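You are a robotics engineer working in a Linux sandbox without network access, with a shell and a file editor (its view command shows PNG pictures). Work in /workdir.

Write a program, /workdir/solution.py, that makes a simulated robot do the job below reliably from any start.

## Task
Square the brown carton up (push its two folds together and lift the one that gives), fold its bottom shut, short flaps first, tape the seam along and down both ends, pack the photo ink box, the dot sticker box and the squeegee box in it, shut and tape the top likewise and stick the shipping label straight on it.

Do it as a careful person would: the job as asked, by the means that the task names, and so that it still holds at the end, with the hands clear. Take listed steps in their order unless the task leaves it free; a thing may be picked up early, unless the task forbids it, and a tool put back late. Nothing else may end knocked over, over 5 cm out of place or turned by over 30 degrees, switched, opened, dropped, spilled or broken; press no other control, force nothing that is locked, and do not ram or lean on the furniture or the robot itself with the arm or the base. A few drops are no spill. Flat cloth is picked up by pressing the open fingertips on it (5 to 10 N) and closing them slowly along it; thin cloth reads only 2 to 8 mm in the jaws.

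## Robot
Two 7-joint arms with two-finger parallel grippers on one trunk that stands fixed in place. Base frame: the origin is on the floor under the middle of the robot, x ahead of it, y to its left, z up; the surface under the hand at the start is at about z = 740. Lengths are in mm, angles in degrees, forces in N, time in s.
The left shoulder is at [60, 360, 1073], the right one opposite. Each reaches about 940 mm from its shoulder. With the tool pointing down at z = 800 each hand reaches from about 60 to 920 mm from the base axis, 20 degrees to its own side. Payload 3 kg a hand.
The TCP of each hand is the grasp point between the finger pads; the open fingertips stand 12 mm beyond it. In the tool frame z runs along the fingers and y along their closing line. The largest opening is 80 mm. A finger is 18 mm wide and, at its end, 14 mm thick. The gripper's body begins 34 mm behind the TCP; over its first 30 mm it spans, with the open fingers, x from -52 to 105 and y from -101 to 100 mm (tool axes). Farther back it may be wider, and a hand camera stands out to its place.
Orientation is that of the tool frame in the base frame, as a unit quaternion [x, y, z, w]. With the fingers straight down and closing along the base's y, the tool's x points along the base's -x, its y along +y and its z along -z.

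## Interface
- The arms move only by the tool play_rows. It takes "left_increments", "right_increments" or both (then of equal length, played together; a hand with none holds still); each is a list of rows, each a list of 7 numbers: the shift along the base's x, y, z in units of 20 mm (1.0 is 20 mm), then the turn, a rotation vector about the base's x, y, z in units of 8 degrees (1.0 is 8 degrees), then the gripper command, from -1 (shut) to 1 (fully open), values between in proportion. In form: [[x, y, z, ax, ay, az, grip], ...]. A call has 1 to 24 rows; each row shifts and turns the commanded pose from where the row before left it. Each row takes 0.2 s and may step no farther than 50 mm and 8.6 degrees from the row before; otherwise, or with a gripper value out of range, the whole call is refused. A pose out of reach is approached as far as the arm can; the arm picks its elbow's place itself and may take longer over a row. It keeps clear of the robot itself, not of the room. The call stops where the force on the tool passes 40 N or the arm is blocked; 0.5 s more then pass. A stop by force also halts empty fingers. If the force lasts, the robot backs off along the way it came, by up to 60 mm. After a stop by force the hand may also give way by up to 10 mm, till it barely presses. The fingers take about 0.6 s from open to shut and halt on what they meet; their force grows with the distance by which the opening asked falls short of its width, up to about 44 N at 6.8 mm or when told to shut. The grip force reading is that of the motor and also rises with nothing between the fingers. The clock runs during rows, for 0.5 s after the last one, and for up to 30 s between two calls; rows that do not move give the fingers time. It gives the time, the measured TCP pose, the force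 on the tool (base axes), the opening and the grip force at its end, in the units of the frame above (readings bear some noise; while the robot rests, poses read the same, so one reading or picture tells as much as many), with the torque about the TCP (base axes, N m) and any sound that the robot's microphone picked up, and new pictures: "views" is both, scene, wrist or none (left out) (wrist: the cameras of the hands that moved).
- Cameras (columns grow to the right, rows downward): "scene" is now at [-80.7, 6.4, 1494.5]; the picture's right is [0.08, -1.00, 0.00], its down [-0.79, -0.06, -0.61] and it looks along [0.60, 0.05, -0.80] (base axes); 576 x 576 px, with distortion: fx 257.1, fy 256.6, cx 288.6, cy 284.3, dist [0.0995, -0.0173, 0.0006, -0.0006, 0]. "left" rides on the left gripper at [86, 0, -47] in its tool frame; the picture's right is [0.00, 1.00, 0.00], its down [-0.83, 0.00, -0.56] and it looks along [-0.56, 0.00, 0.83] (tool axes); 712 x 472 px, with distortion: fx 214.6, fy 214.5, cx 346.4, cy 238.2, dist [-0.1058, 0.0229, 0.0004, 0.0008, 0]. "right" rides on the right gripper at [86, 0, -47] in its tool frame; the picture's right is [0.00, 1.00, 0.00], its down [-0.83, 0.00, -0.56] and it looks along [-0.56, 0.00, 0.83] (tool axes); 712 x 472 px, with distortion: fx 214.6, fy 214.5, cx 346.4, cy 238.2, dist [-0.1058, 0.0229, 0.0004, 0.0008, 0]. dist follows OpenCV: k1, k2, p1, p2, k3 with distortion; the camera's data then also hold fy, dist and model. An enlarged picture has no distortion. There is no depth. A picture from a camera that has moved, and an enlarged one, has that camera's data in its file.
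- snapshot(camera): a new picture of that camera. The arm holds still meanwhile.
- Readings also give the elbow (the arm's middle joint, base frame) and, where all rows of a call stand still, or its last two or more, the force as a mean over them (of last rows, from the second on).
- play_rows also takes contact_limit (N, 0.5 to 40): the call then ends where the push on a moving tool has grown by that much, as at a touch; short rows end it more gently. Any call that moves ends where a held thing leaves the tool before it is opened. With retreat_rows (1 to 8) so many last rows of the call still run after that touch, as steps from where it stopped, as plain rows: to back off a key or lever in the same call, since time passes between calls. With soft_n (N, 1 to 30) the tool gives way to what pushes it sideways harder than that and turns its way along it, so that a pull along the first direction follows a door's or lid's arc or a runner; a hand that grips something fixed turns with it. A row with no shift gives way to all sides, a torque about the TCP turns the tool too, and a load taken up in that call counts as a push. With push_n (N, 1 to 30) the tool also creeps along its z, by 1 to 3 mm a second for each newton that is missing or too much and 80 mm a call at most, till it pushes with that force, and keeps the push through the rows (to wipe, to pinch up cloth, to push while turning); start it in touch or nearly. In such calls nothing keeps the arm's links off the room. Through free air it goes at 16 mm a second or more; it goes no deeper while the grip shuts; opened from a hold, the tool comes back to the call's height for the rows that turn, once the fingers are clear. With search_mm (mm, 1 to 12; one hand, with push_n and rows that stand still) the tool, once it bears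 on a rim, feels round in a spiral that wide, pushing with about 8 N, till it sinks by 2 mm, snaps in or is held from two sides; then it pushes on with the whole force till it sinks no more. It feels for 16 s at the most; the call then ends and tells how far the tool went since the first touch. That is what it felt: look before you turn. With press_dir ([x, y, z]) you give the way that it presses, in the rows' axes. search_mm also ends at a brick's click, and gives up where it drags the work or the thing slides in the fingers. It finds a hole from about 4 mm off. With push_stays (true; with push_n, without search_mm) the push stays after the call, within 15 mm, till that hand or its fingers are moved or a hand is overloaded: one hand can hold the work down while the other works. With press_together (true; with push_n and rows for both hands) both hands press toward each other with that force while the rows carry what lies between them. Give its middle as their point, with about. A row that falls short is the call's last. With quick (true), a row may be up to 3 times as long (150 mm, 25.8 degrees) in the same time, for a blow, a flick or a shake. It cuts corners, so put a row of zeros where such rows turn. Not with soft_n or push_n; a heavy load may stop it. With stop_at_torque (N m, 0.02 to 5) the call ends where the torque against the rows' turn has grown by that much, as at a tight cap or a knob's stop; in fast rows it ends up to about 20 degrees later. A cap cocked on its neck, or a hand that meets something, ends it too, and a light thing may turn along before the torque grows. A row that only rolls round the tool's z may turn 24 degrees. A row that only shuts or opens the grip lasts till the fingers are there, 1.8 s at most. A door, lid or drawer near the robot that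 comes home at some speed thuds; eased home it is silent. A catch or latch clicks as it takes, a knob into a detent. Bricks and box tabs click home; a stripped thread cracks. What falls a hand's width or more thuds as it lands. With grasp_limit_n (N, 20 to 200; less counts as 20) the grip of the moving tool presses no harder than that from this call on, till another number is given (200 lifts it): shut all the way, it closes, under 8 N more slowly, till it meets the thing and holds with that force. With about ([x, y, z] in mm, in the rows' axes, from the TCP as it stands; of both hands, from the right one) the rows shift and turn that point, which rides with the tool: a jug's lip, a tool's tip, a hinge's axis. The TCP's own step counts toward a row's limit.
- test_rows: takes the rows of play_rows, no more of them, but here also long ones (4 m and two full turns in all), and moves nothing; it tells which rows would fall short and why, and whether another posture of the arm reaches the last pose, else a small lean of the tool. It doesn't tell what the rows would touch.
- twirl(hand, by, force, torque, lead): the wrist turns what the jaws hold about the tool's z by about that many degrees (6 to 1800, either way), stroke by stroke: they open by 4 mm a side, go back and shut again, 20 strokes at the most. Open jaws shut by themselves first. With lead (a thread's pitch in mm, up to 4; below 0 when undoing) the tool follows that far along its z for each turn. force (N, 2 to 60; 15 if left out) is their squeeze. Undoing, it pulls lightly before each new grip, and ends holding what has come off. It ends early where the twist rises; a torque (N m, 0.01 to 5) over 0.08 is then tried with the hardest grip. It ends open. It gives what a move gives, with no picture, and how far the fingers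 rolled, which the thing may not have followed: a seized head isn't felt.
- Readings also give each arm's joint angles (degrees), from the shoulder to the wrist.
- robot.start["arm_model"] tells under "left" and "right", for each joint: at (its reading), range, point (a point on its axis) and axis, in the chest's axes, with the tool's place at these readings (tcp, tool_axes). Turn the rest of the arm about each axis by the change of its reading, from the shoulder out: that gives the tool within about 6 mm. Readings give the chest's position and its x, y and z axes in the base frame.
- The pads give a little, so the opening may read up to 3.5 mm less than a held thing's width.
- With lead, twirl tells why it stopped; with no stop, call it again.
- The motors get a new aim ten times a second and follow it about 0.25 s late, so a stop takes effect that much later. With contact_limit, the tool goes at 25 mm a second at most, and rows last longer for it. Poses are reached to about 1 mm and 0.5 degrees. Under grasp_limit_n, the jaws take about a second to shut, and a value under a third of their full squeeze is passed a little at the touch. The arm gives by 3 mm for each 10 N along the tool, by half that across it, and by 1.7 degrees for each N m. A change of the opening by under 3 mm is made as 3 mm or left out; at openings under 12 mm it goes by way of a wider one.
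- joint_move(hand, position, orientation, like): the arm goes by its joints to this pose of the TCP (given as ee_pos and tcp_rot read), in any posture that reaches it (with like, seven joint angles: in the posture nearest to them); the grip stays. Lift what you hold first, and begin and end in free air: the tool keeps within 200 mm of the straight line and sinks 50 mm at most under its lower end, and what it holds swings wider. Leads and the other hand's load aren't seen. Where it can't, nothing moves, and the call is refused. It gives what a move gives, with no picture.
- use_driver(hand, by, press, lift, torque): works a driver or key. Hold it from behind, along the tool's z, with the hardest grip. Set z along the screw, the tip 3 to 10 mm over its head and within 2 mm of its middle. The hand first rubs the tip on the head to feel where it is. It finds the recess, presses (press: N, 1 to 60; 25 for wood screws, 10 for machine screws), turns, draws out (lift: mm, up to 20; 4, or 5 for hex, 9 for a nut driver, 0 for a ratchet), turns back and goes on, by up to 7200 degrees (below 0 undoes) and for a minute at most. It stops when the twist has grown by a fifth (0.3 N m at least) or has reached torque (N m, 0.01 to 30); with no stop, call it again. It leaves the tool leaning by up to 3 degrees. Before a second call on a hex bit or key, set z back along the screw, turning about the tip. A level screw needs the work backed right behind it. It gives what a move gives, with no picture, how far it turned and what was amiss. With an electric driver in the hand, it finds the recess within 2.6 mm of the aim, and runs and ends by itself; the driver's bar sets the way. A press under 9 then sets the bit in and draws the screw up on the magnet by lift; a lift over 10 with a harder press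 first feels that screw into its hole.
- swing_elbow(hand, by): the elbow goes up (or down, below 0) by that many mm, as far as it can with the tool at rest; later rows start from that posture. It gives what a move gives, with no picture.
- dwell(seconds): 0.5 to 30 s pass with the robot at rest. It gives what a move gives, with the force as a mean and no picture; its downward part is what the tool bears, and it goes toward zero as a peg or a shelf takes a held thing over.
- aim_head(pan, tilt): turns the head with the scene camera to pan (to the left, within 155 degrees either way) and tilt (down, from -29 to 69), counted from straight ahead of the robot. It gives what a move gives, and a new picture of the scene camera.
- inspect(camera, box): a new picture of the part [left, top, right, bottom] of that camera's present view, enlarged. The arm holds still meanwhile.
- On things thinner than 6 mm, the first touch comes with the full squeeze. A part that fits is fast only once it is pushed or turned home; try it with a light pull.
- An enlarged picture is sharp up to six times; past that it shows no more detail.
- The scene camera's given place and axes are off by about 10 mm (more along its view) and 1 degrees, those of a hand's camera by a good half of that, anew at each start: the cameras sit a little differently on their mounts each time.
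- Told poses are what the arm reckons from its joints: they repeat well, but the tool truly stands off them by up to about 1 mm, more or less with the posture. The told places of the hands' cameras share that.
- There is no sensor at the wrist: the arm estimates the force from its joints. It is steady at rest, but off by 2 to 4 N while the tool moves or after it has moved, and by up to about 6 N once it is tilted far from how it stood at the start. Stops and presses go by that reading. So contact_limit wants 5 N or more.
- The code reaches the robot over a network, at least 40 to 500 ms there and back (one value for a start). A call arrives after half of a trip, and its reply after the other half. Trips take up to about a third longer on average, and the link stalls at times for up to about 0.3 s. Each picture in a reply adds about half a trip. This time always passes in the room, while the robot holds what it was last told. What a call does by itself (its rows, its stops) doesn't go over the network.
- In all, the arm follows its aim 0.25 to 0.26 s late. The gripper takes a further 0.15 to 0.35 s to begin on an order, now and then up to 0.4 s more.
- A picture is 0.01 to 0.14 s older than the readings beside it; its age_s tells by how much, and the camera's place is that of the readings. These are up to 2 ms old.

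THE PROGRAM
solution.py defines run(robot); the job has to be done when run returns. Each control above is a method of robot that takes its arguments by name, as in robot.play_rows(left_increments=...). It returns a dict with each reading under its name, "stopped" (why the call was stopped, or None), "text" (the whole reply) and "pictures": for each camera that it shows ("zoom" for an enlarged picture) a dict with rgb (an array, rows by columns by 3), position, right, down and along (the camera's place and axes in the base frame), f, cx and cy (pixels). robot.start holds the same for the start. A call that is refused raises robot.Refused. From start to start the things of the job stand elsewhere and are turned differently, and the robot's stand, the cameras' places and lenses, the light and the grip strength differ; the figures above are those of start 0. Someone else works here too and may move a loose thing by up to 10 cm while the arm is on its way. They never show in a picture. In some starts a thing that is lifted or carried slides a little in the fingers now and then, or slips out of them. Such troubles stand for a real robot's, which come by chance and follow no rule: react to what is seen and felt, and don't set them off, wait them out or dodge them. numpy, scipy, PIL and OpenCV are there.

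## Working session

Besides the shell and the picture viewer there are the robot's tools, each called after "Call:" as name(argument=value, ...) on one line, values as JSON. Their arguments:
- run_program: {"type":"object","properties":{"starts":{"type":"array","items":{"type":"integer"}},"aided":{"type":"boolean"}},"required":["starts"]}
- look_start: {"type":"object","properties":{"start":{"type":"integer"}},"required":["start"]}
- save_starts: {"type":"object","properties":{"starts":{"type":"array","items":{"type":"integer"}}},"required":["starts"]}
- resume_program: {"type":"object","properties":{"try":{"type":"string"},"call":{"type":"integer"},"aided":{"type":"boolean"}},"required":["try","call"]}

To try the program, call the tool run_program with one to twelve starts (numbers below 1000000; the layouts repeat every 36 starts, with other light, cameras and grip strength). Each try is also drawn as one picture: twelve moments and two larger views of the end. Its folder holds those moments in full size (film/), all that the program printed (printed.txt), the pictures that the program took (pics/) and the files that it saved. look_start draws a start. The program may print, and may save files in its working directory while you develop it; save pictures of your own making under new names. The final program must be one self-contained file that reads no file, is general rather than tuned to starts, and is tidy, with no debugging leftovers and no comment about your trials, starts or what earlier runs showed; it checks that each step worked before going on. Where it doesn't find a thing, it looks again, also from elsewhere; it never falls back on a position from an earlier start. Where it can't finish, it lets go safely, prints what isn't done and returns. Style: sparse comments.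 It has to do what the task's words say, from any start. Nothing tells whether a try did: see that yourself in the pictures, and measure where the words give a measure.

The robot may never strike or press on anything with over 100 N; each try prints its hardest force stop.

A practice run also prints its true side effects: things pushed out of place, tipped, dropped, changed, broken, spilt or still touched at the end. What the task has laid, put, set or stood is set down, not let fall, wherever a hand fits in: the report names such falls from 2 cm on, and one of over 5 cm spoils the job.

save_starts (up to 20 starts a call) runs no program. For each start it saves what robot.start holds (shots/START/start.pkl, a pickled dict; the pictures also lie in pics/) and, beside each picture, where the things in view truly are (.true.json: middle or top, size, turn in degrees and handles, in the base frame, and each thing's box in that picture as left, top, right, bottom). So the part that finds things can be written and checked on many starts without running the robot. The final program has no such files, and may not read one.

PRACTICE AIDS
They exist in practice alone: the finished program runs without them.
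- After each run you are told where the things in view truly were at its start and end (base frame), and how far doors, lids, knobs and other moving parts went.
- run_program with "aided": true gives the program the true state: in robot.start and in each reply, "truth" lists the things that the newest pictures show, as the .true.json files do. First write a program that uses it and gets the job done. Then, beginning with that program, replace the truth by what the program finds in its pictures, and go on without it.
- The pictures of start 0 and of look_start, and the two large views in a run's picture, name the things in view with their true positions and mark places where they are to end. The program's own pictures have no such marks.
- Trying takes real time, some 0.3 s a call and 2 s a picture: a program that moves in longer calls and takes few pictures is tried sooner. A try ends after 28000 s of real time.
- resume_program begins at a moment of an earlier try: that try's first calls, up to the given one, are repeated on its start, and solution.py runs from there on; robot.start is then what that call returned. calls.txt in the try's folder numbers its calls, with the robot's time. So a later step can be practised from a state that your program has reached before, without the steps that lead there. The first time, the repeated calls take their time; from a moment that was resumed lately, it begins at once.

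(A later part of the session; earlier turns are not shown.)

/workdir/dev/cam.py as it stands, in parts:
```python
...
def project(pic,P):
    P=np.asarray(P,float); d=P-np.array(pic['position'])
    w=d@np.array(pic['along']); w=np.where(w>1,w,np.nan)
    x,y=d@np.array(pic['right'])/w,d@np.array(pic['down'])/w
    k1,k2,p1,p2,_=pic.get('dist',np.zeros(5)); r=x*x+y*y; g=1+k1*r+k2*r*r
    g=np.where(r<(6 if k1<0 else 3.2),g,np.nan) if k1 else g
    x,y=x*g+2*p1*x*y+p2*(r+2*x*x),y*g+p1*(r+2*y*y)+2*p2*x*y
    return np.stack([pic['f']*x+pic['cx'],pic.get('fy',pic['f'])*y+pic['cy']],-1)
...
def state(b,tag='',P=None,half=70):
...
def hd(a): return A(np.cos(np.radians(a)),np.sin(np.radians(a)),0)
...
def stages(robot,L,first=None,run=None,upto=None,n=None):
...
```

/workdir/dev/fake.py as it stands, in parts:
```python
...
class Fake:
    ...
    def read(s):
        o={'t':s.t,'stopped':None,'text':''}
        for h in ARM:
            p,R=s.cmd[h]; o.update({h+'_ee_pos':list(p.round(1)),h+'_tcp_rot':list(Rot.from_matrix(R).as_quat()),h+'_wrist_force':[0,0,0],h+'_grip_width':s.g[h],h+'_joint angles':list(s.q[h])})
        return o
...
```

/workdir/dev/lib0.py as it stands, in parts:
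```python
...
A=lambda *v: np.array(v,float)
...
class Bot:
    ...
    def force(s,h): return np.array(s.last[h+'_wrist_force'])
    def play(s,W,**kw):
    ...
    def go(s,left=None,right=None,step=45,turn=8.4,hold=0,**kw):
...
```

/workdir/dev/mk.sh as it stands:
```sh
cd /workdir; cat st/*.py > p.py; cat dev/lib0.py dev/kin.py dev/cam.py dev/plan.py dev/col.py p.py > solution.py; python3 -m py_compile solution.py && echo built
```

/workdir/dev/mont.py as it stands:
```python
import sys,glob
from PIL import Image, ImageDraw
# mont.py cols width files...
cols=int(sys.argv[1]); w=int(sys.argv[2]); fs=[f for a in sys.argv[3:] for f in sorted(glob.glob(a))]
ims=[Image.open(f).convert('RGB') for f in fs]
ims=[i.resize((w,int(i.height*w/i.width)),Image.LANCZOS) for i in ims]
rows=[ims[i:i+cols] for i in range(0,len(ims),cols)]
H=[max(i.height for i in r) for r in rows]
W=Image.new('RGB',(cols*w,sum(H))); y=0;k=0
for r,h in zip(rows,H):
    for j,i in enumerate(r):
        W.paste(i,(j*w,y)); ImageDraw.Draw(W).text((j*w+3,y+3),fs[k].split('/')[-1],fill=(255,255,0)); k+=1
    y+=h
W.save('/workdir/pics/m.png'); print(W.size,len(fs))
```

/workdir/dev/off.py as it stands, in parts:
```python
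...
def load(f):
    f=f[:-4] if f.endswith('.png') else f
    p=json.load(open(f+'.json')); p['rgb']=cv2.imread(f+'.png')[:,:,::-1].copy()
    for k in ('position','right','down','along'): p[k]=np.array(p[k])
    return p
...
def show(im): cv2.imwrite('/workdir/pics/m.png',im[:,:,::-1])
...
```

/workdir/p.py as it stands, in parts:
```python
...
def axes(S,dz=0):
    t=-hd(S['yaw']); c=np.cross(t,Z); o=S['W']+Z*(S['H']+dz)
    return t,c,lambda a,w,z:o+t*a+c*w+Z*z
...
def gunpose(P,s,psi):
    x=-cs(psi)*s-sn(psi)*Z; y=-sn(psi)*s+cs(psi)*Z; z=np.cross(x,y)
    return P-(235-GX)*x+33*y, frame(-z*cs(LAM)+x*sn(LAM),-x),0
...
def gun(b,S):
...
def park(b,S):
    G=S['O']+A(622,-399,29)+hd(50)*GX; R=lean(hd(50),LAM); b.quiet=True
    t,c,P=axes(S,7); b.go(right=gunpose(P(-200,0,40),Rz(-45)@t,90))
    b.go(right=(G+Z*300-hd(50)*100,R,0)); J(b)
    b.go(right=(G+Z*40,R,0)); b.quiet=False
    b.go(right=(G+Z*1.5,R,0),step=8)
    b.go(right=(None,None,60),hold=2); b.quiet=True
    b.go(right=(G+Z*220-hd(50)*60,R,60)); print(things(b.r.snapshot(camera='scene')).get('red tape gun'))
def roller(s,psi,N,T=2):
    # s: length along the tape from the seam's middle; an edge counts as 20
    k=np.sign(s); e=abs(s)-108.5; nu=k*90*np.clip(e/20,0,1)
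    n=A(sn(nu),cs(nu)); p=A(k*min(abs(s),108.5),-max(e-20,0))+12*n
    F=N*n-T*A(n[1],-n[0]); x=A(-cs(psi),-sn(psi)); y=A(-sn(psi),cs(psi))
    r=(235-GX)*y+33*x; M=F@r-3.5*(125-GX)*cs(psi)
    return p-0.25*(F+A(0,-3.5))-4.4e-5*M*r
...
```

Call:
resume_program(try="037_start1", call=60, aided=true)

```text
start 1: the program ran to its end; ended at 119 s after 3 calls; force stops 0; side effects: order back bottom is still touched; order front bottom is still touched; picture: runs/051_start1/film.png
truly, at the start (base frame, mm): brown carton middle [562.0, -244.0, 742.0], turned -45.0 degrees; photo ink box middle [346.0, -192.0, 761.0], turned -134.0 degrees; brown carton inside top [531.0, -275.0, 818.0], turned -45.0 degrees; dot sticker box middle [436.0, -50.0, 759.0], turned -100.0 degrees; squeegee box middle [716.0, -85.0, 752.0], turned 94.0 degrees; shipping label middle [548.0, 11.0, 815.0], turned -45.0 degrees; label feeder middle [566.0, 29.0, 777.0], turned -45.0 degrees; brown carton back bottom flap middle [605.0, -413.0, 751.0], turned to 0.0 degrees (shut 90.0, open 0.0); brown carton front bottom flap middle [499.0, -307.0, 742.0], turned to 0.0 degrees (shut 90.0, open 0.0); brown carton left bottom flap middle [481.0, -283.0, 748.0], turned to 0.0 degrees (shut 90.0, open 0.0); brown carton left top flap middle [601.0, -163.0, 748.0], turned to 0.0 degrees (shut 90.0, open 0.0); brown carton back wall middle [668.0, -350.0, 751.0], turned to 178.0 degrees (shut 90.0, open 0.0); brown carton front top flap middle [625.0, -181.0, 742.0], turned to 0.0 degrees (shut 90.0, open 0.0); light switch rocker middle [872.0, 165.0, 1193.0], turned to 7.0 degrees (shut -7.0, open 7.0); brown carton left wall middle [541.0, -223.0, 748.0], turned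 to 2.0 degrees (shut 90.0, open 0.0); carton leaflet middle [915.0, -40.0, 873.0], turned -45.0 degrees
truly, at the end (base frame, mm): brown carton middle [493.0, -325.0, 866.0], turned -56.0 degrees; photo ink box middle [346.0, -192.0, 761.0], turned -134.0 degrees; brown carton inside top [556.0, -282.0, 911.0], turned -56.0 degrees; dot sticker box middle [436.0, -50.0, 759.0], turned -100.0 degrees; squeegee box middle [716.0, -85.0, 752.0], turned 94.0 degrees; shipping label middle [548.0, 11.0, 815.0], turned -45.0 degrees; brown carton left bottom flap middle [519.0, -228.0, 913.0], turned to 90.0 degrees (shut 90.0, open 0.0); brown carton back bottom flap middle [591.0, -264.0, 917.0], turned to 90.3 degrees (shut 90.0, open 0.0); brown carton front bottom flap middle [524.0, -304.0, 917.0], turned to 90.3 degrees (shut 90.0, open 0.0); brown carton left wall middle [498.0, -195.0, 866.0], turned to 88.2 degrees (shut 90.0, open 0.0); brown carton back wall middle [623.0, -243.0, 866.0], turned to 91.8 degrees (shut 90.0, open 0.0); brown carton right bottom flap middle [597.0, -340.0, 913.0], turned to 90.0 degrees (shut 90.0, open 0.0); brown carton left top flap middle [498.0, -195.0, 781.0], turned to -1.0 degrees (shut 90.0, open 0.0); red tape gun middle [874.0, -480.0, 769.0], turned 50.0 degrees; brown carton back top flap middle [621.0, -244.0, 778.0], turned to 3.2 degrees (shut 90.0, open 0.0); brown carton front top flap middle [492.0, -325.0, 778.0], turned to -0.8 degrees (shut 90.0, open 0.0)
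truly, parts that move: brown carton back bottom flap turns from 90 (shut) to 0 (open) degrees: 0 at the start, -2.1 to 90.3 on the way, 90.3 at the end; brown carton front bottom flap turns from 90 (shut) to 0 (open) degrees: 0 at the start, -0.1 to 90.3 on the way, 90.3 at the end; brown carton left bottom flap turns from 90 (shut) to 0 (open) degrees: 0 at the start, -3.1 to 128.3 on the way, 90 at the end; brown carton left top flap turns from 90 (shut) to 0 (open) degrees: 0 at the start, -1 to 0 on the way, -1 at the end; brown carton back wall turns from 90 (shut) to 0 (open) degrees: 178 at the start, 49.4 to 178 on the way, 91.8 at the end; brown carton front top flap turns from 90 (shut) to 0 (open) degrees: 0 at the start, -0.8 to 2.2 on the way, -0.8 at the end; light switch rocker turns from -7 (shut) to 7 (open) degrees: 7 at the start, 7 to 7 on the way, 7 at the end; brown carton left wall turns from 90 (shut) to 0 (open) degrees: 2 at the start, 2 to 130.6 on the way, 88.2 at the end
  ready right direct 30 False
  REACH right row 18 (row 18: the arm would meet the other arm; short by 5.0 mm and 2.0 degrees)
ABORT reach ["ready(b,'right',[(p+Z*100,R,80),(p,R)],avoid=False); b.go(right=(p,R,80)); zoomat(b,'right"]
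  q [  8  60  52  78   3  51 -88] [ -1  43   4  89 -81  33 -71]
abort [493.0, -325.0, 866.0] -56.0 90 kbf90 ktf3 kw92 fbf90 ftf-1 lbf90 ltf-1 lw88 rbf90
```

Call:
resume_program(try="049_start1", call=215, aided=true)

```text
start 1: the program ran to its end; ended at 448 s after 5 calls; force stops 0; side effects: order back top is still touched; order front top is still touched; picture: runs/052_start1/film.png
truly, at the start (base frame, mm): brown carton middle [562.0, -244.0, 742.0], turned -45.0 degrees; photo ink box middle [346.0, -192.0, 761.0], turned -134.0 degrees; brown carton inside top [531.0, -275.0, 818.0], turned -45.0 degrees; dot sticker box middle [436.0, -50.0, 759.0], turned -100.0 degrees; squeegee box middle [716.0, -85.0, 752.0], turned 94.0 degrees; shipping label middle [548.0, 11.0, 815.0], turned -45.0 degrees; label feeder middle [566.0, 29.0, 777.0], turned -45.0 degrees; brown carton back bottom flap middle [605.0, -413.0, 751.0], turned to 0.0 degrees (shut 90.0, open 0.0); brown carton front bottom flap middle [499.0, -307.0, 742.0], turned to 0.0 degrees (shut 90.0, open 0.0); brown carton left bottom flap middle [481.0, -283.0, 748.0], turned to 0.0 degrees (shut 90.0, open 0.0); brown carton left top flap middle [601.0, -163.0, 748.0], turned to 0.0 degrees (shut 90.0, open 0.0); brown carton back wall middle [668.0, -350.0, 751.0], turned to 178.0 degrees (shut 90.0, open 0.0); brown carton front top flap middle [625.0, -181.0, 742.0], turned to 0.0 degrees (shut 90.0, open 0.0); light switch rocker middle [872.0, 165.0, 1193.0], turned to 7.0 degrees (shut -7.0, open 7.0); brown carton left wall middle [541.0, -223.0, 748.0], turned to 2.0 degrees (shut 90.0, open 0.0); carton leaflet middle [915.0, -40.0, 873.0], turned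 -45.0 degrees
truly, at the end (base frame, mm): brown carton middle [647.0, -234.0, 792.0], turned -62.0 degrees; dot sticker box middle [581.0, -273.0, 786.0], turned -152.0 degrees; squeegee box middle [581.0, -274.0, 755.0], turned -152.0 degrees; shipping label middle [548.0, 11.0, 815.0], turned -45.0 degrees; brown carton left top flap middle [549.0, -211.0, 839.0], turned to 90.0 degrees (shut 90.0, open 0.0); brown carton front top flap middle [613.0, -252.0, 843.0], turned to 90.1 degrees (shut 90.0, open 0.0); brown carton back top flap middle [548.0, -293.0, 843.0], turned to 90.3 degrees (shut 90.0, open 0.0); brown carton left wall middle [530.0, -178.0, 792.0], turned to 88.1 degrees (shut 90.0, open 0.0); brown carton back wall middle [514.0, -311.0, 792.0], turned to 91.9 degrees (shut 90.0, open 0.0); brown carton right top flap middle [612.0, -333.0, 839.0], turned to 90.0 degrees (shut 90.0, open 0.0); red tape gun middle [877.0, -482.0, 769.0], turned 50.0 degrees; brown carton front bottom flap middle [613.0, -252.0, 742.0], turned to 90.0 degrees (shut 90.0, open 0.0); brown carton right bottom flap middle [612.0, -333.0, 745.0], turned to 89.7 degrees (shut 90.0, open 0.0); brown carton right wall middle [631.0, -367.0, 792.0], turned to 88.1 degrees (shut 90.0, open 0.0); label feeder middle [566.0, 29.0, 777.0], turned -45.0 degrees; grey pressure roller middle [984.0, -637.0, 765.0], turned 45.0 degrees
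truly, parts that move: brown carton back bottom flap turns from 90 (shut) to 0 (open) degrees: 0 at the start, 0 to 90 on the way, 90 at the end; brown carton front bottom flap turns from 90 (shut) to 0 (open) degrees: 0 at the start, 0 to 90.1 on the way, 90 at the end; brown carton left bottom flap turns from 90 (shut) to 0 (open) degrees: 0 at the start, 0 to 89.7 on the way, 89.7 at the end; brown carton left top flap turns from 90 (shut) to 0 (open) degrees: 0 at the start, 0 to 107.3 on the way, 90 at the end; brown carton back wall turns from 90 (shut) to 0 (open) degrees: 178 at the start, 91.9 to 178 on the way, 91.9 at the end; brown carton front top flap turns from 90 (shut) to 0 (open) degrees: 0 at the start, -62.5 to 90.1 on the way, 90.1 at the end; light switch rocker turns from -7 (shut) to 7 (open) degrees: 7 at the start, 7 to 7 on the way, 7 at the end; brown carton left wall turns from 90 (shut) to 0 (open) degrees: 2 at the start, 2 to 88.1 on the way, 88.1 at the end
  ready right direct -50 False
   jm 30 of 30 [ -34.   58.   52.   88. -110.   58.  -76.]
t444.7 r [845.2, -362.6, 899.1] F[ 0 -1  0] w0 
  q [ -33.   58.   52.   88. -110.   58.  -75.]
  REACH right row 3 (row 3: the arm would meet the other arm; short by 26.0 mm and 0.0 degrees)
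ABORT reach ["ready(b,'right',[(p+Z*100,R,80),(p,R)],avoid=False); b.go(right=(p,R,80)); zoomat(b,'right"]
  q [-120  -66  142   62   82   84 -121] [ -31   64   48   85 -114   57  -72]
abort [647.0, -234.0, 792.0] -62.0 90 kbf90 ktf90 kw92 fbf90 ftf90 lbf90 ltf90 lw88 rbf90 rtf90
```

```bash
cd /workdir; cat > /tmp/t.py <<'EOF'
exec(open('/workdir/dev/off.py').read())
G=A(205,-164,740)+A(622,-399,29); head=G+hd(50)*200
ims=[]
for f in sorted(glob.glob('runs/0[2345]*_start1/pics/*.png')):
    try: p=load(f)
    except Exception as e: continue
    uv=project(p,head); h,w=p['rgb'].shape[:2]
    d=np.linalg.norm(p['position']-head); sc=p['f']/d
    if np.isfinite(uv).all() and 30<uv[0]<w-30 and 30<uv[1]<h-30 and sc>0.55: print(f,uv.round(),round(sc,2))
EOF
python3 /tmp/t.py | tail -60
```

```text
runs/037_start1/pics/064_zoom.png [297. 159.] 0.65
runs/037_start1/pics/075_zoom.png [297. 159.] 0.65
runs/037_start1/pics/081_zoom.png [297. 159.] 0.65
runs/037_start1/pics/101_zoom.png [291. 134.] 0.9
runs/037_start1/pics/106_zoom.png [305. 124.] 0.65
runs/038_start1/pics/082_zoom.png [297. 159.] 0.65
runs/039_start1/pics/083_zoom.png [297. 159.] 0.65
runs/039_start1/pics/105_zoom.png [291. 134.] 0.9
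runs/039_start1/pics/112_zoom.png [348. 101.] 0.9
runs/039_start1/pics/121_zoom.png [291. 134.] 0.9
runs/041_start1/pics/132_zoom.png [313. 120.] 0.65
runs/041_start1/pics/142_zoom.png [305. 151.] 0.65
runs/041_start1/pics/145_zoom.png [305. 151.] 0.65
runs/041_start1/pics/147_zoom.png [305. 151.] 0.65
runs/041_start1/pics/152_zoom.png [325. 143.] 0.65
runs/041_start1/pics/160_zoom.png [325. 143.] 0.65
runs/042_start1/pics/133_zoom.png [313. 120.] 0.65
runs/042_start1/pics/143_zoom.png [305. 151.] 0.65
runs/042_start1/pics/146_zoom.png [305. 151.] 0.65
runs/042_start1/pics/148_zoom.png [305. 151.] 0.65
runs/042_start1/pics/150_zoom.png [313. 120.] 0.65
runs/043_start1/pics/133_zoom.png [313. 120.] 0.65
runs/043_start1/pics/144_zoom.png [305. 151.] 0.65
runs/043_start1/pics/149_zoom.png [325. 143.] 0.65
runs/043_start1/pics/161_zoom.png [325. 143.] 0.65
runs/044_start1/pics/133_zoom.png [313. 120.] 0.65
runs/044_start1/pics/144_zoom.png [305. 151.] 0.65
runs/044_start1/pics/149_zoom.png [261. 151.] 0.65
runs/044_start1/pics/156_zoom.png [257. 152.] 0.65
runs/044_start1/pics/160_zoom.png [257. 151.] 0.65
runs/044_start1/pics/170_zoom.png [257. 152.] 0.65
runs/044_start1/pics/173_zoom.png [257. 151.] 0.65
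runs/044_start1/pics/192_zoom.png [257. 151.] 0.65
runs/044_start1/pics/210_zoom.png [257. 151.] 0.65
runs/044_start1/pics/226_zoom.png [257. 151.] 0.65
runs/045_start1/pics/224_zoom.png [257. 151.] 0.65
runs/045_start1/pics/231_zoom.png [257. 151.] 0.65
runs/045_start1/pics/233_zoom.png [257. 151.] 0.65
runs/045_start1/pics/243_zoom.png [321. 135.] 0.65
runs/045_start1/pics/247_zoom.png [321. 135.] 0.65
runs/046_start1/pics/245_zoom.png [321. 135.] 0.65
runs/046_start1/pics/253_zoom.png [321. 136.] 0.65
runs/046_start1/pics/258_zoom.png [321. 136.] 0.65
runs/046_start1/pics/263_zoom.png [321. 135.] 0.65
runs/047_start1/pics/285_zoom.png [319.  78.] 0.9
runs/047_start1/pics/287_zoom.png [313. 132.] 0.65
runs/048_start1/pics/246_zoom.png [321. 135.] 0.65
runs/049_start1/pics/246_zoom.png [321. 135.] 0.65
runs/049_start1/pics/256_zoom.png [321. 135.] 0.65
runs/049_start1/pics/261_zoom.png [321. 135.] 0.65
runs/049_start1/pics/266_zoom.png [321. 135.] 0.65
runs/049_start1/pics/285_zoom.png [330.  83.] 0.9
runs/049_start1/pics/287_zoom.png [321. 135.] 0.65
runs/050_start1/pics/283_zoom.png [274. 112.] 0.9
runs/050_start1/pics/287_zoom.png [274. 112.] 0.9
runs/050_start1/pics/289_zoom.png [274. 112.] 0.9
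runs/051_start1/pics/079_zoom.png [297. 159.] 0.65
runs/051_start1/pics/083_zoom.png [305. 124.] 0.65
runs/052_start1/pics/267_zoom.png [321. 135.] 0.65
runs/052_start1/pics/273_zoom.png [321. 135.] 0.65
```

```bash
cd /workdir; cat > /tmp/t.py <<'EOF'
exec(open('/workdir/dev/off.py').read())
G=A(205,-164,740)+A(622,-399,29); head=G+hd(50)*170
ims=[]
for f in ['runs/037_start1/pics/101_zoom.png','runs/037_start1/pics/064_zoom.png','runs/051_start1/pics/079_zoom.png','runs/049_start1/pics/256_zoom.png','runs/046_start1/pics/245_zoom.png','runs/044_start1/pics/156_zoom.png']:
    p=load(f); u,v=project(p,head).astype(int); r=int(80*p['f']/np.linalg.norm(p['position']-head))
    ims.append(cv2.resize(p['rgb'][v-r:v+r,u-r:u+r],(500,500),interpolation=cv2.INTER_CUBIC))
show(np.vstack([np.hstack(ims[:3]),np.hstack(ims[3:])]))
EOF
python3 /tmp/t.py
```

```text
(no output)
```

View /workdir/pics/m.png

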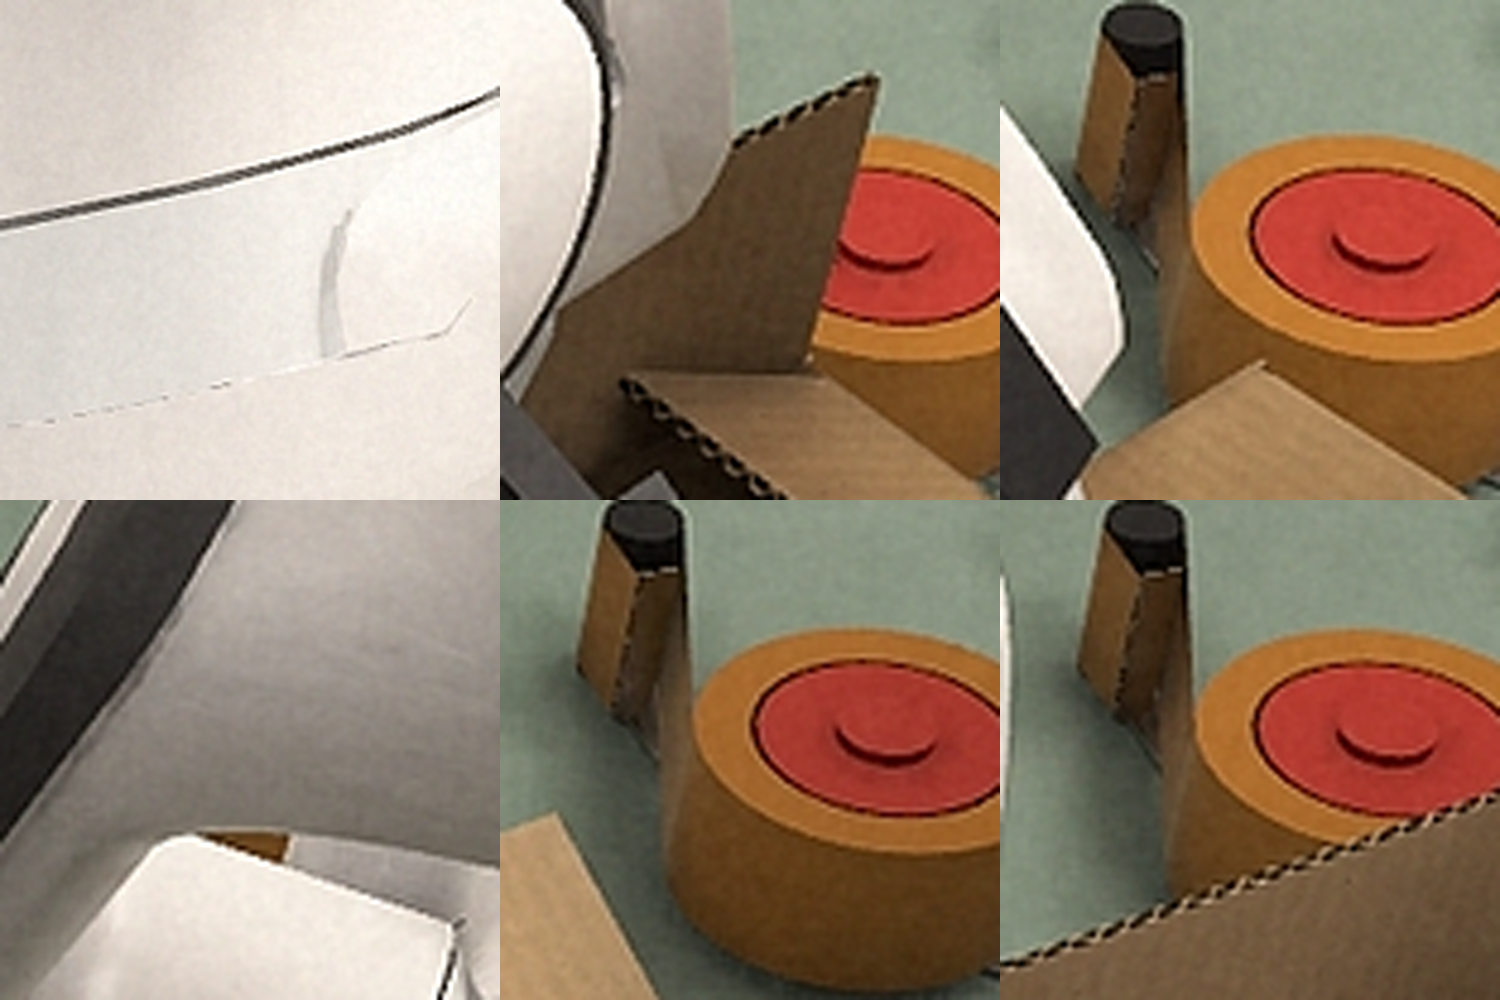

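```bash
cd /workdir; for r in 032 033 034 036 040; do echo "=========== $r"; cut -c1-150 runs/${r}_start1/printed.txt | head -64; done
```

```text
=========== 032
t133.4 l [557.4, -210.6, 933.4] F[-2  1 12] w30 
t134.8 r [524.0, -520.0, 1058.9] F[ 0 -1 -3] w22 
t136.6 r [525.6, -506.8, 1058.3] F[ 1  0 -5] w22 
  SOUND rip
t138.6 r [526.2, -498.5, 1058.5] F[ 0 -5 -5] w22 
  SOUND rip
t141.0 r [528.5, -474.9, 1110.4] F[ 0 -4 -3] w22 
   (-112, -3, 98) [-0.76, 0.07, 0.02]
t143.0 r [535.5, -404.7, 1132.2] F[ 0 -1 -3] w22 
   (-112, 9, 78) [-0.27, -0.16, -0.04]
  SOUND rip
t144.6 r [540.8, -352.5, 1130.4] F[-1 -2  6] w22 
   (-95, 9.5, 68) [-0.65, -0.16, 0.1]
edge [-0.65, -0.16, 0.1] [1.2, 0.5, 13.1]
edge [474.0, -297.0, 866.0] -96.0 90 kbf90 ktf2 kw88 fbf90 ftf-0 lbf90 ltf-1 lw92 rbf90
  SOUND rip, rip
t147.4 r [546.4, -298.7, 1130.5] F[-2 -2  7] w22 
   (-40, 9, 68) [-0.76, -0.24, 0.12]
top [-0.76, -0.24, 0.12] [0.7, 1.5, 13.5]
top [474.0, -297.0, 866.0] -96.0 90 kbf90 ktf2 kw88 fbf90 ftf0 lbf90 ltf-1 lw92 rbf90
t149.3 l [562.3, -149.7, 970.5] F[-2  0 -3] w30 
t152.5 l [478.6, 251.5, 1098.1] F[-1  3 -2] w30 
free [-0.59, -0.24, 0.14] [-1.1, 2.9, -2.0]
free [472.0, -297.0, 866.0] -96.0 90 kbf90 ktf1 kw88 fbf90 ftf1 lbf90 lw92 rbf90 rw92
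  SOUND rip, rip
t155.9 r [559.7, -169.5, 1104.2] F[0 0 5] w22 
   (30, 8, 50) [-0.6, -0.03, 0.04]
top [-0.6, -0.03, 0.04] [-1.6, 3.0, -0.5]
top [472.0, -296.0, 866.0] -96.0 90 kbf90 ktf1 kw88 fbf90 lbf90 ltf-1 lw92 rbf90 rw92
  SOUND rip, rip
t159.1 r [571.2, -63.5, 1068.5] F[-2 -2  1] w22 
   (95, 6, 35) [-0.77, -0.36, 0.15]
top [-0.77, -0.36, 0.15] [-1.5, 2.5, -0.3]
top [472.0, -296.0, 866.0] -96.0 90 kbf90 ktf1 kw88 fbf90 lbf90 ltf-1 lw92 rbf90
  q [-108   58  120  149  -36   49  -27] [ -93  -10  137  125  -81   65 -111]
== tape call 83 real 98
t161.6 r [575.0, -27.7, 1045.0] F[-1 -2  4] w23 
   (119, -5, 30) [-1.18, -0.29, 0.38]
edge [-1.18, -0.29, 0.38]
edge [472.0, -296.0, 866.0] -96.0 90 kbf90 kw88 fbf90 lbf90 ltf-1 lw92 rbf90
  SOUND rip
t164.2 r [574.8, -28.2, 1001.2] F[0 1 7] w29 
   (118, -50, 30) [-1.69, -0.11, 0.23]
wall [-1.69, -0.11, 0.23]
wall [472.0, -296.0, 866.0] -96.0 90 kbf90 ktf1 kw88 fbf90 lbf90 ltf-1 lw92 rbf90
  q [-108   58  120  149  -36   49  -27] [ -94  -25  140  119  -76   62 -110]
t167.1 r [566.1, -111.8, 1063.1] F[ 1  0 11] w34 
   (118, -50, 60) [-1.79, 0.58, 0.13]
cut [-1.79, 0.58, 0.13]
cut [471.0, -296.0, 866.0] -96.0 90 kbf90 ktf0 kw88 fbf90 lbf90 ltf-1 lw92 rbf90
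  SOUND snap
t169.8 r [558.4, -193.4, 1072.2] F[ 1 -1 -3] w22 
   (125, -50, 85) [0.01, -0.28, -0.04]
cut [0.01, -0.28, -0.04]
cut [487.0, -318.0, 866.0] -93.0 90 kbf90 kw88 fbf90 ftf1 lbf90 ltf-1 lw92 rbf90 rw92
  q [-108   58  120  149  -36   49  -27] [-104   24  128  146 -110   42  -70]
t173.4 r [566.7, -119.0, 1102.6] F[ 0  0 -4] w22 
   (200, -20, 85) [-0.05, -0.51, -0.06]
off [-0.05, -0.51, -0.06]
off [487.0, -318.0, 866.0] -93.0 90 kbf90 kw88 fbf90 lbf90 ltf-1 lw92 rbf90 rw92
== tape2 call 93 real 120
=========== 033
t161.7 r [575.6, -21.2, 1057.4] F[-1 -1 -4] w22 
   (126, 9, 30) [0.1, -0.3, 0.21]
t163.3 r [575.3, -24.1, 1038.5] F[-1  1 -4] w22 
   (123, -10, 30) [0.3, -0.25, 0.17]
edge [0.3, -0.25, 0.17]
edge [472.0, -297.0, 866.0] -96.0 90 kbf90 kw88 fbf90 lbf90 ltf-1 lw92 rbf90
t165.8 r [575.4, -25.5, 998.2] F[-2  0 -4] w22 
   (121, -50, 30) [0.34, -0.22, 0.26]
wall [0.34, -0.22, 0.26]
wall [472.0, -299.0, 866.0] -96.0 90 kbf90 kw88 fbf90 lbf90 ltf-1 lw92 rbf90
  q [-108   58  120  149  -36   49  -27] [ -94  -25  139  119  -76   61 -109]
t168.5 r [567.7, -94.2, 1051.7] F[-1  0 -4] w22 
   (121, -50, 55) [0.31, -0.34, 0.07]
cut [0.31, -0.34, 0.07]
cut [472.0, -302.0, 866.0] -96.0 90 kbf90 kw88 fbf90 lbf90 ltf-1 lw92 rbf90
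  SOUND snap
t171.3 r [558.0, -192.8, 1072.1] F[-1  2 -2] w22 
   (125, -50, 85) [0.02, -0.02, -0.03]
cut [0.02, -0.02, -0.03]
cut [469.0, -338.0, 866.0] -97.0 90 kbf90 kw88 fbf90 lbf90 ltf-1 lw92 rbf90 rw92
  q [-108   58  120  149  -36   49  -27] [-103   25  127  146 -109   43  -72]
t173.5 r [560.7, -168.5, 1192.0] F[ 0  0 -4] w22 
t176.5 r [520.7, -552.1, 1186.1] F[ 0  0 -4] w22 
off [-0.02, -0.14, -0.07]
off [469.0, -338.0, 866.0] -97.0 90 kbf90 kw88 fbf90 lbf90 rbf90 rw92
t180.1 l [572.3, -83.0, 948.2] F[ 2  2 -1] w30 
  q [-18  49  65 104 -38  45 -37] [-134   72  114  146  -91   32 -139]
== tape2 call 97 real 99
=========== 034
  SOUND rip, rip
t163.0 r [553.7, -222.7, 1136.0] F[0 0 9] w22 
   (95, 10, 85) [-0.04, -0.14, -0.09]
t165.4 r [555.7, -213.4, 1128.4] F[-1  1 -4] w22 
   (140, 12, 95) [-0.01, -0.3, -0.19]
t166.6 r [555.2, -213.6, 1116.5] F[ 0  0 -4] w22 
   (140, 0, 95) [-0.09, -0.03, 0.07]
t167.8 r [555.4, -213.3, 1106.8] F[-1  0 -2] w22 
   (140, -10, 95) [-0.11, -0.16, 0.2]
  SOUND snap
t169.0 r [555.5, -213.6, 1096.6] F[-1  0 -3] w22 
   (140, -20, 95) [-0.14, -0.25, 0.21]
t170.2 r [555.6, -212.8, 1089.1] F[0 2 4] w22 
   (140, -30, 95) [0.35, -0.28, 0.18]
t171.3 r [554.2, -216.8, 1084.8] F[ 0  4 14] w23 
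   (135, -38, 95) [0.85, -0.21, 0.15]
cut [0.85, -0.21, 0.15]
cut [472.0, -300.0, 866.0] -96.0 90 kbf90 fbf90 ftf1 lbf90 ltf-1 lw92
  q [-108   58  120  149  -36   49  -27] [-102   36  121  148 -117   41  -66]
t173.6 r [556.9, -203.7, 1185.9] F[ 0  0 -4] w22 
t176.6 r [514.3, -605.1, 1174.5] F[ 0  0 -4] w22 
off [-0.11, -0.04, -0.06]
off [472.0, -300.0, 866.0] -96.0 90 kbf90 kw88 fbf90
== tape2 call 94 real 23
spin [472.0, -300.0, 866.0] -96.0 90 kbf90 kw88 fbf90 rbf90 rtf-0 rw92
Traceback (most recent call last):
  File "solution.py", line 376, in run
    stages(robot,[drag,opening,stand,grab,square,short,long,gun,tape,tape2,spin],first='tape',run='032_start1')
    ~~~~~~^^^^^^^^^^^^^^^^^^^^^^^^^^^^^^^^^^^^^^^^^^^^^^^^^^^^^^^^^^^^^^^^^^^^^^^^^^^^^^^^^^^^^^^^^^^^^^^^^^^^^
  File "solution.py", line 178, in stages
    if f(b,S) is False: break
       ~^^^^^
  File "solution.py", line 367, in spin
    W,a,yaw=where(state(b,'spin',S['W']+Z*H,50))
            ~~~~~^^^^^^^^^^^^^^^^^^^^^^^^^^^^^^^
  File "solution.py", line 261, in where
    return W,T['brown carton left wall']['now'],T['brown carton']['yaw']
             ~^^^^^^^^^^^^^^^^^^^^^^^^^^
KeyError: 'brown carton left wall'
=========== 036
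  SOUND rip
  SOUND rip, rip, rip
   (-40, 10, 80) [-1. -2.  9.] [-0.29, -0.09, 0.12] 22.1
  SOUND rip, rip, rip
   (140, 12, 95) [-1.  0. -3.] [0.19, -0.37, -0.13] 21.8
  SOUND snap
   (140, -23, 95) [ 0.  0. -4.] [0.08, -0.13, 0.3] 21.8
taped [472.0, -296.0, 866.0] -96.0 90 kbf90 kw88 fbf90 lbf90 ltf-1 lw92 rbf90 rw92
== tape call 78 real 39
  q [-65  28  99 138 -29  22 -12] [-67  64  77  69 -38  70 -56]
t169.6 r [846.8, -535.2, 771.1] F[ 0  0 -1] w22 
t171.6 r [846.4, -535.7, 769.9] F[0 0 0] w60 
{'name': 'red tape gun', 'centre': [873.0, -478.0, 769.0], 'size': [307.0, 125.0, 58.0], 'yaw': 50.0, 'tilt': 0, 'foot_top_z': [740.0, 798.0], 'handle
== park call 84 real 58
  q [ 19  26  35 115 -46  16  35] [ -71   57   83  108  -52   77 -112]
t184.0 l [628.9, -196.4, 911.7] F[ 0  4 -2] w0 | r [464.9, -403.7, 910.7] F[0 1 1] w0 
  q [ 14  51  36  86 -43  24  14] [-103   56   93  145  -58   66 -106]
turn [537.0, -225.0, 866.0] -175.0 90 kbf90 ktf1 kw88 fbf90 ftf1 lbf90 lw92 rbf90 rtf-0 rw92
  q [ 26  29  35 110 -50  21  43] [ -58   57   77   98  -50   78 -110]
t195.3 l [608.2, -171.9, 911.7] F[0 1 0] w0 | r [486.4, -428.6, 910.9] F[0 0 0] w0 
  q [ 11  47  37  95 -45  21  17] [-101   54   91  140  -56   66 -110]
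turn [627.0, -299.0, 866.0] 90.0 90 kbf90 ktf1 kw88 fbf90 lbf90 ltf-1 lw92 rbf90 rtf-0 rw92
turned [627.0, -299.0, 866.0] 90.0 90 kbf90 kw88 fbf90 lbf90 ltf-1 lw92 rbf90 rtf-0 rw92
== turn call 98 real 84
  q [ 10  44  42  99 -42  21   8] [-127   66   92  142  -90   12 -144]
== gun2 call 106 real 117
   (-40, 10, 80) [-1. -1.  8.] [-0.29, -0.18, -0.01] 22.1
   (140, 12, 95) [ 0.  0. -4.] [-0.27, -0.27, -0.01] 21.8
   (140, -23, 95) [-0.  2. -2.] [0.14, -0.14, 0.15] 21.8
taped [627.0, -299.0, 866.0] 90.0 90 kbf90 kw88 fbf90 lbf90 lw92 rbf90 rtf-0 rw92
== tape2 call 118 real 155
  q [-72  29 107 144 -32  22  -7] [-66  62  74  70 -33  69 -57]
t261.0 r [847.3, -534.8, 770.0] F[ 0 -1 -1] w22 
t263.0 r [847.3, -534.6, 768.3] F[ 0  0 -1] w60 
{'name': 'red tape gun', 'centre': [874.0, -477.0, 769.0], 'size': [307.0, 125.0, 58.0], 'yaw': 50.0, 'tilt': 0, 'foot_top_z': [740.0, 798.0], 'handle
  q [-14  44  62 108 -35  40 -30] [-102   58   87  126  -43   64  -79]
== park2 call 127 real 183
=========== 040
   (125, -55, 36) [ 0.  0. -3.] [0.07, -0.07, 0.0] 22.8 [-1.  4. 15.]
   (135, -55, 38) [-0.  1. -4.] [0.08, -0.16, -0.18] 22.8 [-1.  5. 15.]
   (145, -55, 40) [ 0.  1. -4.] [0.1, -0.22, -0.31] 22.8 [-1.  4. 15.]
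   (155, -55, 42) [-0.  0. -4.] [0.18, -0.12, -0.12] 22.8 [-1.  4. 15.]
   (165, -55, 44) [-0.  1. -4.] [0.19, -0.02, -0.29] 22.8 [-1.  5. 15.]
 [494.0, -326.0, 866.0] -56.0 90 kbf90 ktf4 kw92 fbf90 lbf90 ltf-1 lw88 rbf90 rw88
   (175, -55, 46) [-1.  0. -4.] [0.13, -0.13, -0.24] 22.8 [-1.  5. 15.]
   (185, -50, 48) [-0.  0. -5.] [0.06, -0.14, -0.12] 22.8 [-1.  4. 15.]
   (190, -40, 50) [-0.  1. -4.] [0.14, -0.11, -0.32] 22.8 [-1.  5. 15.]
 [494.0, -326.0, 866.0] -56.0 90 kbf90 ktf4 kw92 fbf90 lbf90 ltf-1 lw88 rbf90 rw88
   (195, -25, 52) [-1.  0. -3.] [0.11, -0.1, -0.25] 22.8 [-1.  4. 15.]
  SOUND snap
   (195, -10, 55) [-0.  1. -3.] [-0.13, -0.01, -0.27] 22.8 [-1.  5. 15.]
   (195, 10, 58) [ 0.  0. -4.] [-0.02, 0.01, -0.2] 22.4 [-0.  4. 14.]
   (195, 30, 60) [-0.  1. -4.] [-0.14, -0.04, -0.29] 22.4 [-1.  4. 15.]
   (195, 50, 62) [-0.  0. -4.] [-0.1, 0.09, -0.25] 22.4 [-1.  4. 15.]
 [494.0, -326.0, 866.0] -56.0 90 kbf90 ktf4 kw92 fbf90 lbf90 ltf-1 lw88 rbf90 rw88
== cut call 98 real 121
```

```bash
cd /workdir
cat > st/80_test.py <<'EOF'
def tools(b,S,dz=7):
    t,c,P=axes(S,dz); b.quiet=True
    g=lambda a,z,psi:gunpose(P(a,0,z),t,psi)
    def rep(k): print('  ',k,b.force('right').round(),b.last['right_torque'],b.last['right_grip_width'],b.force('left').round())
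    def run(*K):
        W=[]
        for k0,k1 in zip(K,K[1:]):
            n=int(max(abs(k1[0]-k0[0])/(3.5 if 108<abs(k0[0]+k1[0])/2<129 else 9),abs(k1[1]-k0[1])/5))+1
            for i in range(n):
                k=A(*k0)+(A(*k1)-k0)*(i+1)/n; W.append(g(*roller(*k),k[1]))
        b.play({'right':W}); rep(K[-1])
    def mv(*K):
        for k in K: b.go(right=g(*k),step=20,turn=6); rep(k)
    return t,c,P,run,mv
def test(b,S):
    t,c,P,run,mv=tools(b,S)
    mv((130,14,80),(150,0,85),(157,-25,88),(159,-35,90),(160,-41,92),(161,-45,94),(161,-47,98))
    mv((175,-30,90),(175,60,85),(-130,70,100)); state(b,'cut',P(60,0,0),50)
    mv((140,40,70),(134,2,38),(128,-3,34),(120,-3,34),(114.5,-3,34))
    run((138,34,7),(160,34,7))
    run((160,34,7),(185,34,7))
    mv((140,-40,40),(150,60,75),(-130,70,100)); state(b,'wall',P(60,0,0),50)
EOF
cat > st/99_run.py <<'EOF'
def run(robot):
    stages(robot,[tape,test],first='tape',run='039_start1')
EOF
sh dev/mk.sh
```

```text
built
```

Call:
resume_program(try="039_start1", call=77, aided=true)

```text
start 1: the program ran to its end; ended at 196 s after 22 calls; force stops 0; side effects: order back bottom is still touched; order gun is still touched; picture: runs/053_start1/film.png
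truly, at the start (base frame, mm): brown carton middle [562.0, -244.0, 742.0], turned -45.0 degrees; photo ink box middle [346.0, -192.0, 761.0], turned -134.0 degrees; brown carton inside top [531.0, -275.0, 818.0], turned -45.0 degrees; dot sticker box middle [436.0, -50.0, 759.0], turned -100.0 degrees; squeegee box middle [716.0, -85.0, 752.0], turned 94.0 degrees; shipping label middle [548.0, 11.0, 815.0], turned -45.0 degrees; label feeder middle [566.0, 29.0, 777.0], turned -45.0 degrees; brown carton back bottom flap middle [605.0, -413.0, 751.0], turned to 0.0 degrees (shut 90.0, open 0.0); brown carton front bottom flap middle [499.0, -307.0, 742.0], turned to 0.0 degrees (shut 90.0, open 0.0); brown carton left bottom flap middle [481.0, -283.0, 748.0], turned to 0.0 degrees (shut 90.0, open 0.0); brown carton left top flap middle [601.0, -163.0, 748.0], turned to 0.0 degrees (shut 90.0, open 0.0); brown carton back wall middle [668.0, -350.0, 751.0], turned to 178.0 degrees (shut 90.0, open 0.0); brown carton front top flap middle [625.0, -181.0, 742.0], turned to 0.0 degrees (shut 90.0, open 0.0); light switch rocker middle [872.0, 165.0, 1193.0], turned to 7.0 degrees (shut -7.0, open 7.0); brown carton left wall middle [541.0, -223.0, 748.0], turned to 2.0 degrees (shut 90.0, open 0.0); carton leaflet middle [915.0, -40.0, 873.0], turned -45.0 degrees
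truly, at the end (base frame, mm): brown carton middle [494.0, -326.0, 866.0], turned -56.0 degrees; photo ink box middle [346.0, -192.0, 761.0], turned -134.0 degrees; brown carton inside top [558.0, -283.0, 911.0], turned -56.0 degrees; dot sticker box middle [436.0, -50.0, 759.0], turned -100.0 degrees; squeegee box middle [716.0, -85.0, 752.0], turned 94.0 degrees; shipping label middle [548.0, 11.0, 815.0], turned -45.0 degrees; brown carton back bottom flap middle [593.0, -265.0, 917.0], turned to 90.2 degrees (shut 90.0, open 0.0); brown carton left bottom flap middle [520.0, -228.0, 913.0], turned to 89.9 degrees (shut 90.0, open 0.0); brown carton back wall middle [624.0, -244.0, 866.0], turned to 91.9 degrees (shut 90.0, open 0.0); red tape gun middle [670.0, -455.0, 1123.0], turned 129.0 degrees; brown carton left wall middle [500.0, -196.0, 866.0], turned to 88.1 degrees (shut 90.0, open 0.0); brown carton front bottom flap middle [526.0, -304.0, 917.0], turned to 90.2 degrees (shut 90.0, open 0.0); brown carton right bottom flap middle [599.0, -341.0, 913.0], turned to 89.9 degrees (shut 90.0, open 0.0); brown carton back top flap middle [622.0, -245.0, 778.0], turned to 3.4 degrees (shut 90.0, open 0.0); brown carton left top flap middle [499.0, -195.0, 781.0], turned to -0.9 degrees (shut 90.0, open 0.0); brown carton right wall middle [619.0, -373.0, 866.0], turned to 88.1 degrees (shut 90.0, open 0.0)
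truly, parts that move: brown carton back bottom flap turns from 90 (shut) to 0 (open) degrees: 0 at the start, 0 to 90.3 on the way, 90.2 at the end; brown carton front bottom flap turns from 90 (shut) to 0 (open) degrees: 0 at the start, 0 to 90.3 on the way, 90.2 at the end; brown carton left bottom flap turns from 90 (shut) to 0 (open) degrees: 0 at the start, 0 to 90 on the way, 89.9 at the end; brown carton left top flap turns from 90 (shut) to 0 (open) degrees: 0 at the start, -1 to 0 on the way, -0.9 at the end; brown carton back wall turns from 90 (shut) to 0 (open) degrees: 178 at the start, 91.8 to 178 on the way, 91.9 at the end; brown carton front top flap turns from 90 (shut) to 0 (open) degrees: 0 at the start, -0.8 to 0 on the way, -0.8 at the end; light switch rocker turns from -7 (shut) to 7 (open) degrees: 7 at the start, 7 to 7 on the way, 7 at the end; brown carton left wall turns from 90 (shut) to 0 (open) degrees: 2 at the start, 2 to 88.2 on the way, 88.1 at the end
   (130, 14, 80) [ 2.  1. -4.] [0.16, -0.11, -0.12] 21.8 [-3.  8. 16.]
   (150, 0, 85) [ 1.  2. -4.] [0.0, -0.16, 0.13] 21.8 [-3.  7. 16.]
   (157, -25, 88) [-1.  2. -4.] [-0.2, -0.16, 0.0] 21.8 [-3.  7. 15.]
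   (159, -35, 90) [ 0.  2. -4.] [-0.13, -0.01, 0.1] 21.8 [-3.  7. 15.]
   (160, -41, 92) [-2.  3.  2.] [0.11, 0.16, -0.02] 21.8 [-2.  7. 15.]
   (161, -45, 94) [-2.  6. 13.] [0.11, 0.55, 0.07] 22.1 [-2.  7. 15.]
   (161, -47, 98) [-1.  6. 24.] [0.25, 0.55, 0.03] 23.1 [-2.  6. 14.]
   (175, -30, 90) [-0.  1. -3.] [-0.01, -0.32, -0.2] 21.8 [-3.  6. 16.]
   (175, 60, 85) [-0. -0. -4.] [0.04, -0.05, -0.06] 21.8 [-2.  6. 16.]
  SOUND snap
   (-130, 70, 100) [ 0.  2. -6.] [-0.1, -0.02, 0.02] 21.8 [-2.  6. 15.]
cut [494.0, -325.0, 866.0] -56.0 90 kbf90 ktf4 kw92 fbf90 lbf90 ltf-1 lw88 rbf90 rw88
   (140, 40, 70) [-1.  0. -3.] [0.1, -0.29, -0.1] 21.8 [-2.  6. 15.]
   (134, 2, 38) [-0. -1. -4.] [0.05, 0.0, 0.16] 21.8 [-2.  6. 15.]
   (128, -3, 34) [-1. -1. -3.] [0.15, -0.06, 0.06] 21.8 [-2.  6. 15.]
   (120, -3, 34) [-3.  2. -3.] [0.29, 0.14, -0.08] 21.8 [-1.  5. 15.]
  SOUND rip
   (114.5, -3, 34) [-3.  3. -3.] [0.58, 0.39, 0.07] 22.4 [-1.  4. 15.]
  SOUND rip
   (160, 34, 7) [-3.  4. -2.] [0.45, 0.43, 0.03] 22.4 [-1.  4. 15.]
  SOUND rip
   (185, 34, 7) [-3.  5. -2.] [0.57, 0.44, 0.03] 22.4 [-1.  3. 15.]
   (140, -40, 40) [-2.  0. -4.] [0.09, -0.25, -0.32] 22.4 [-1.  4. 15.]
  SOUND snap
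   (150, 60, 75) [ 0.  1. -5.] [-0.03, -0.04, -0.34] 22.1 [-1.  4. 15.]
   (-130, 70, 100) [ 0.  2. -3.] [-0.2, -0.05, 0.03] 22.1 [-1.  4. 15.]
wall [494.0, -326.0, 866.0] -56.0 90 kbf90 ktf3 kw92 fbf90 lbf90 ltf-1 lw88 rbf90 rw88
== test call 99 real 162
```

```bash
cd /workdir; grep -n "inspect\|snapshot" runs/053_start1/calls.txt | tail -3; python3 - <<'EOF'
s=open('/workdir/st/80_test.py').read()
s=s[:s.index('def test')]+'''def test(b,S):
    park(b,S); gun(b,S)
    t,c,P,run,mv=tools(b,S)
    mv((-150,70,100),(140,40,70),(134,2,38),(128,-3,34),(120,-3,34),(114.5,-3,34))
    run((138,34,7),(160,34,7))
    run((160,34,7),(185,34,7))
    mv((140,-40,40),(150,60,75),(-130,70,100)); state(b,'wall',P(60,0,0),50)
'''
open('/workdir/st/80_test.py','w').write(s)
EOF
cat > st/99_run.py <<'EOF'
def run(robot):
    stages(robot,[tape,test],first='tape',run='039_start1',n=88)
EOF
sh dev/mk.sh;  python3 dev/mont.py 2 600 "runs/053_start1/pics/*zoom*.png"
```

```text
77:77 152.0 s inspect
88:88 171.2 s inspect
99:99 195.2 s inspect
built
(1200, 1200) 3
```

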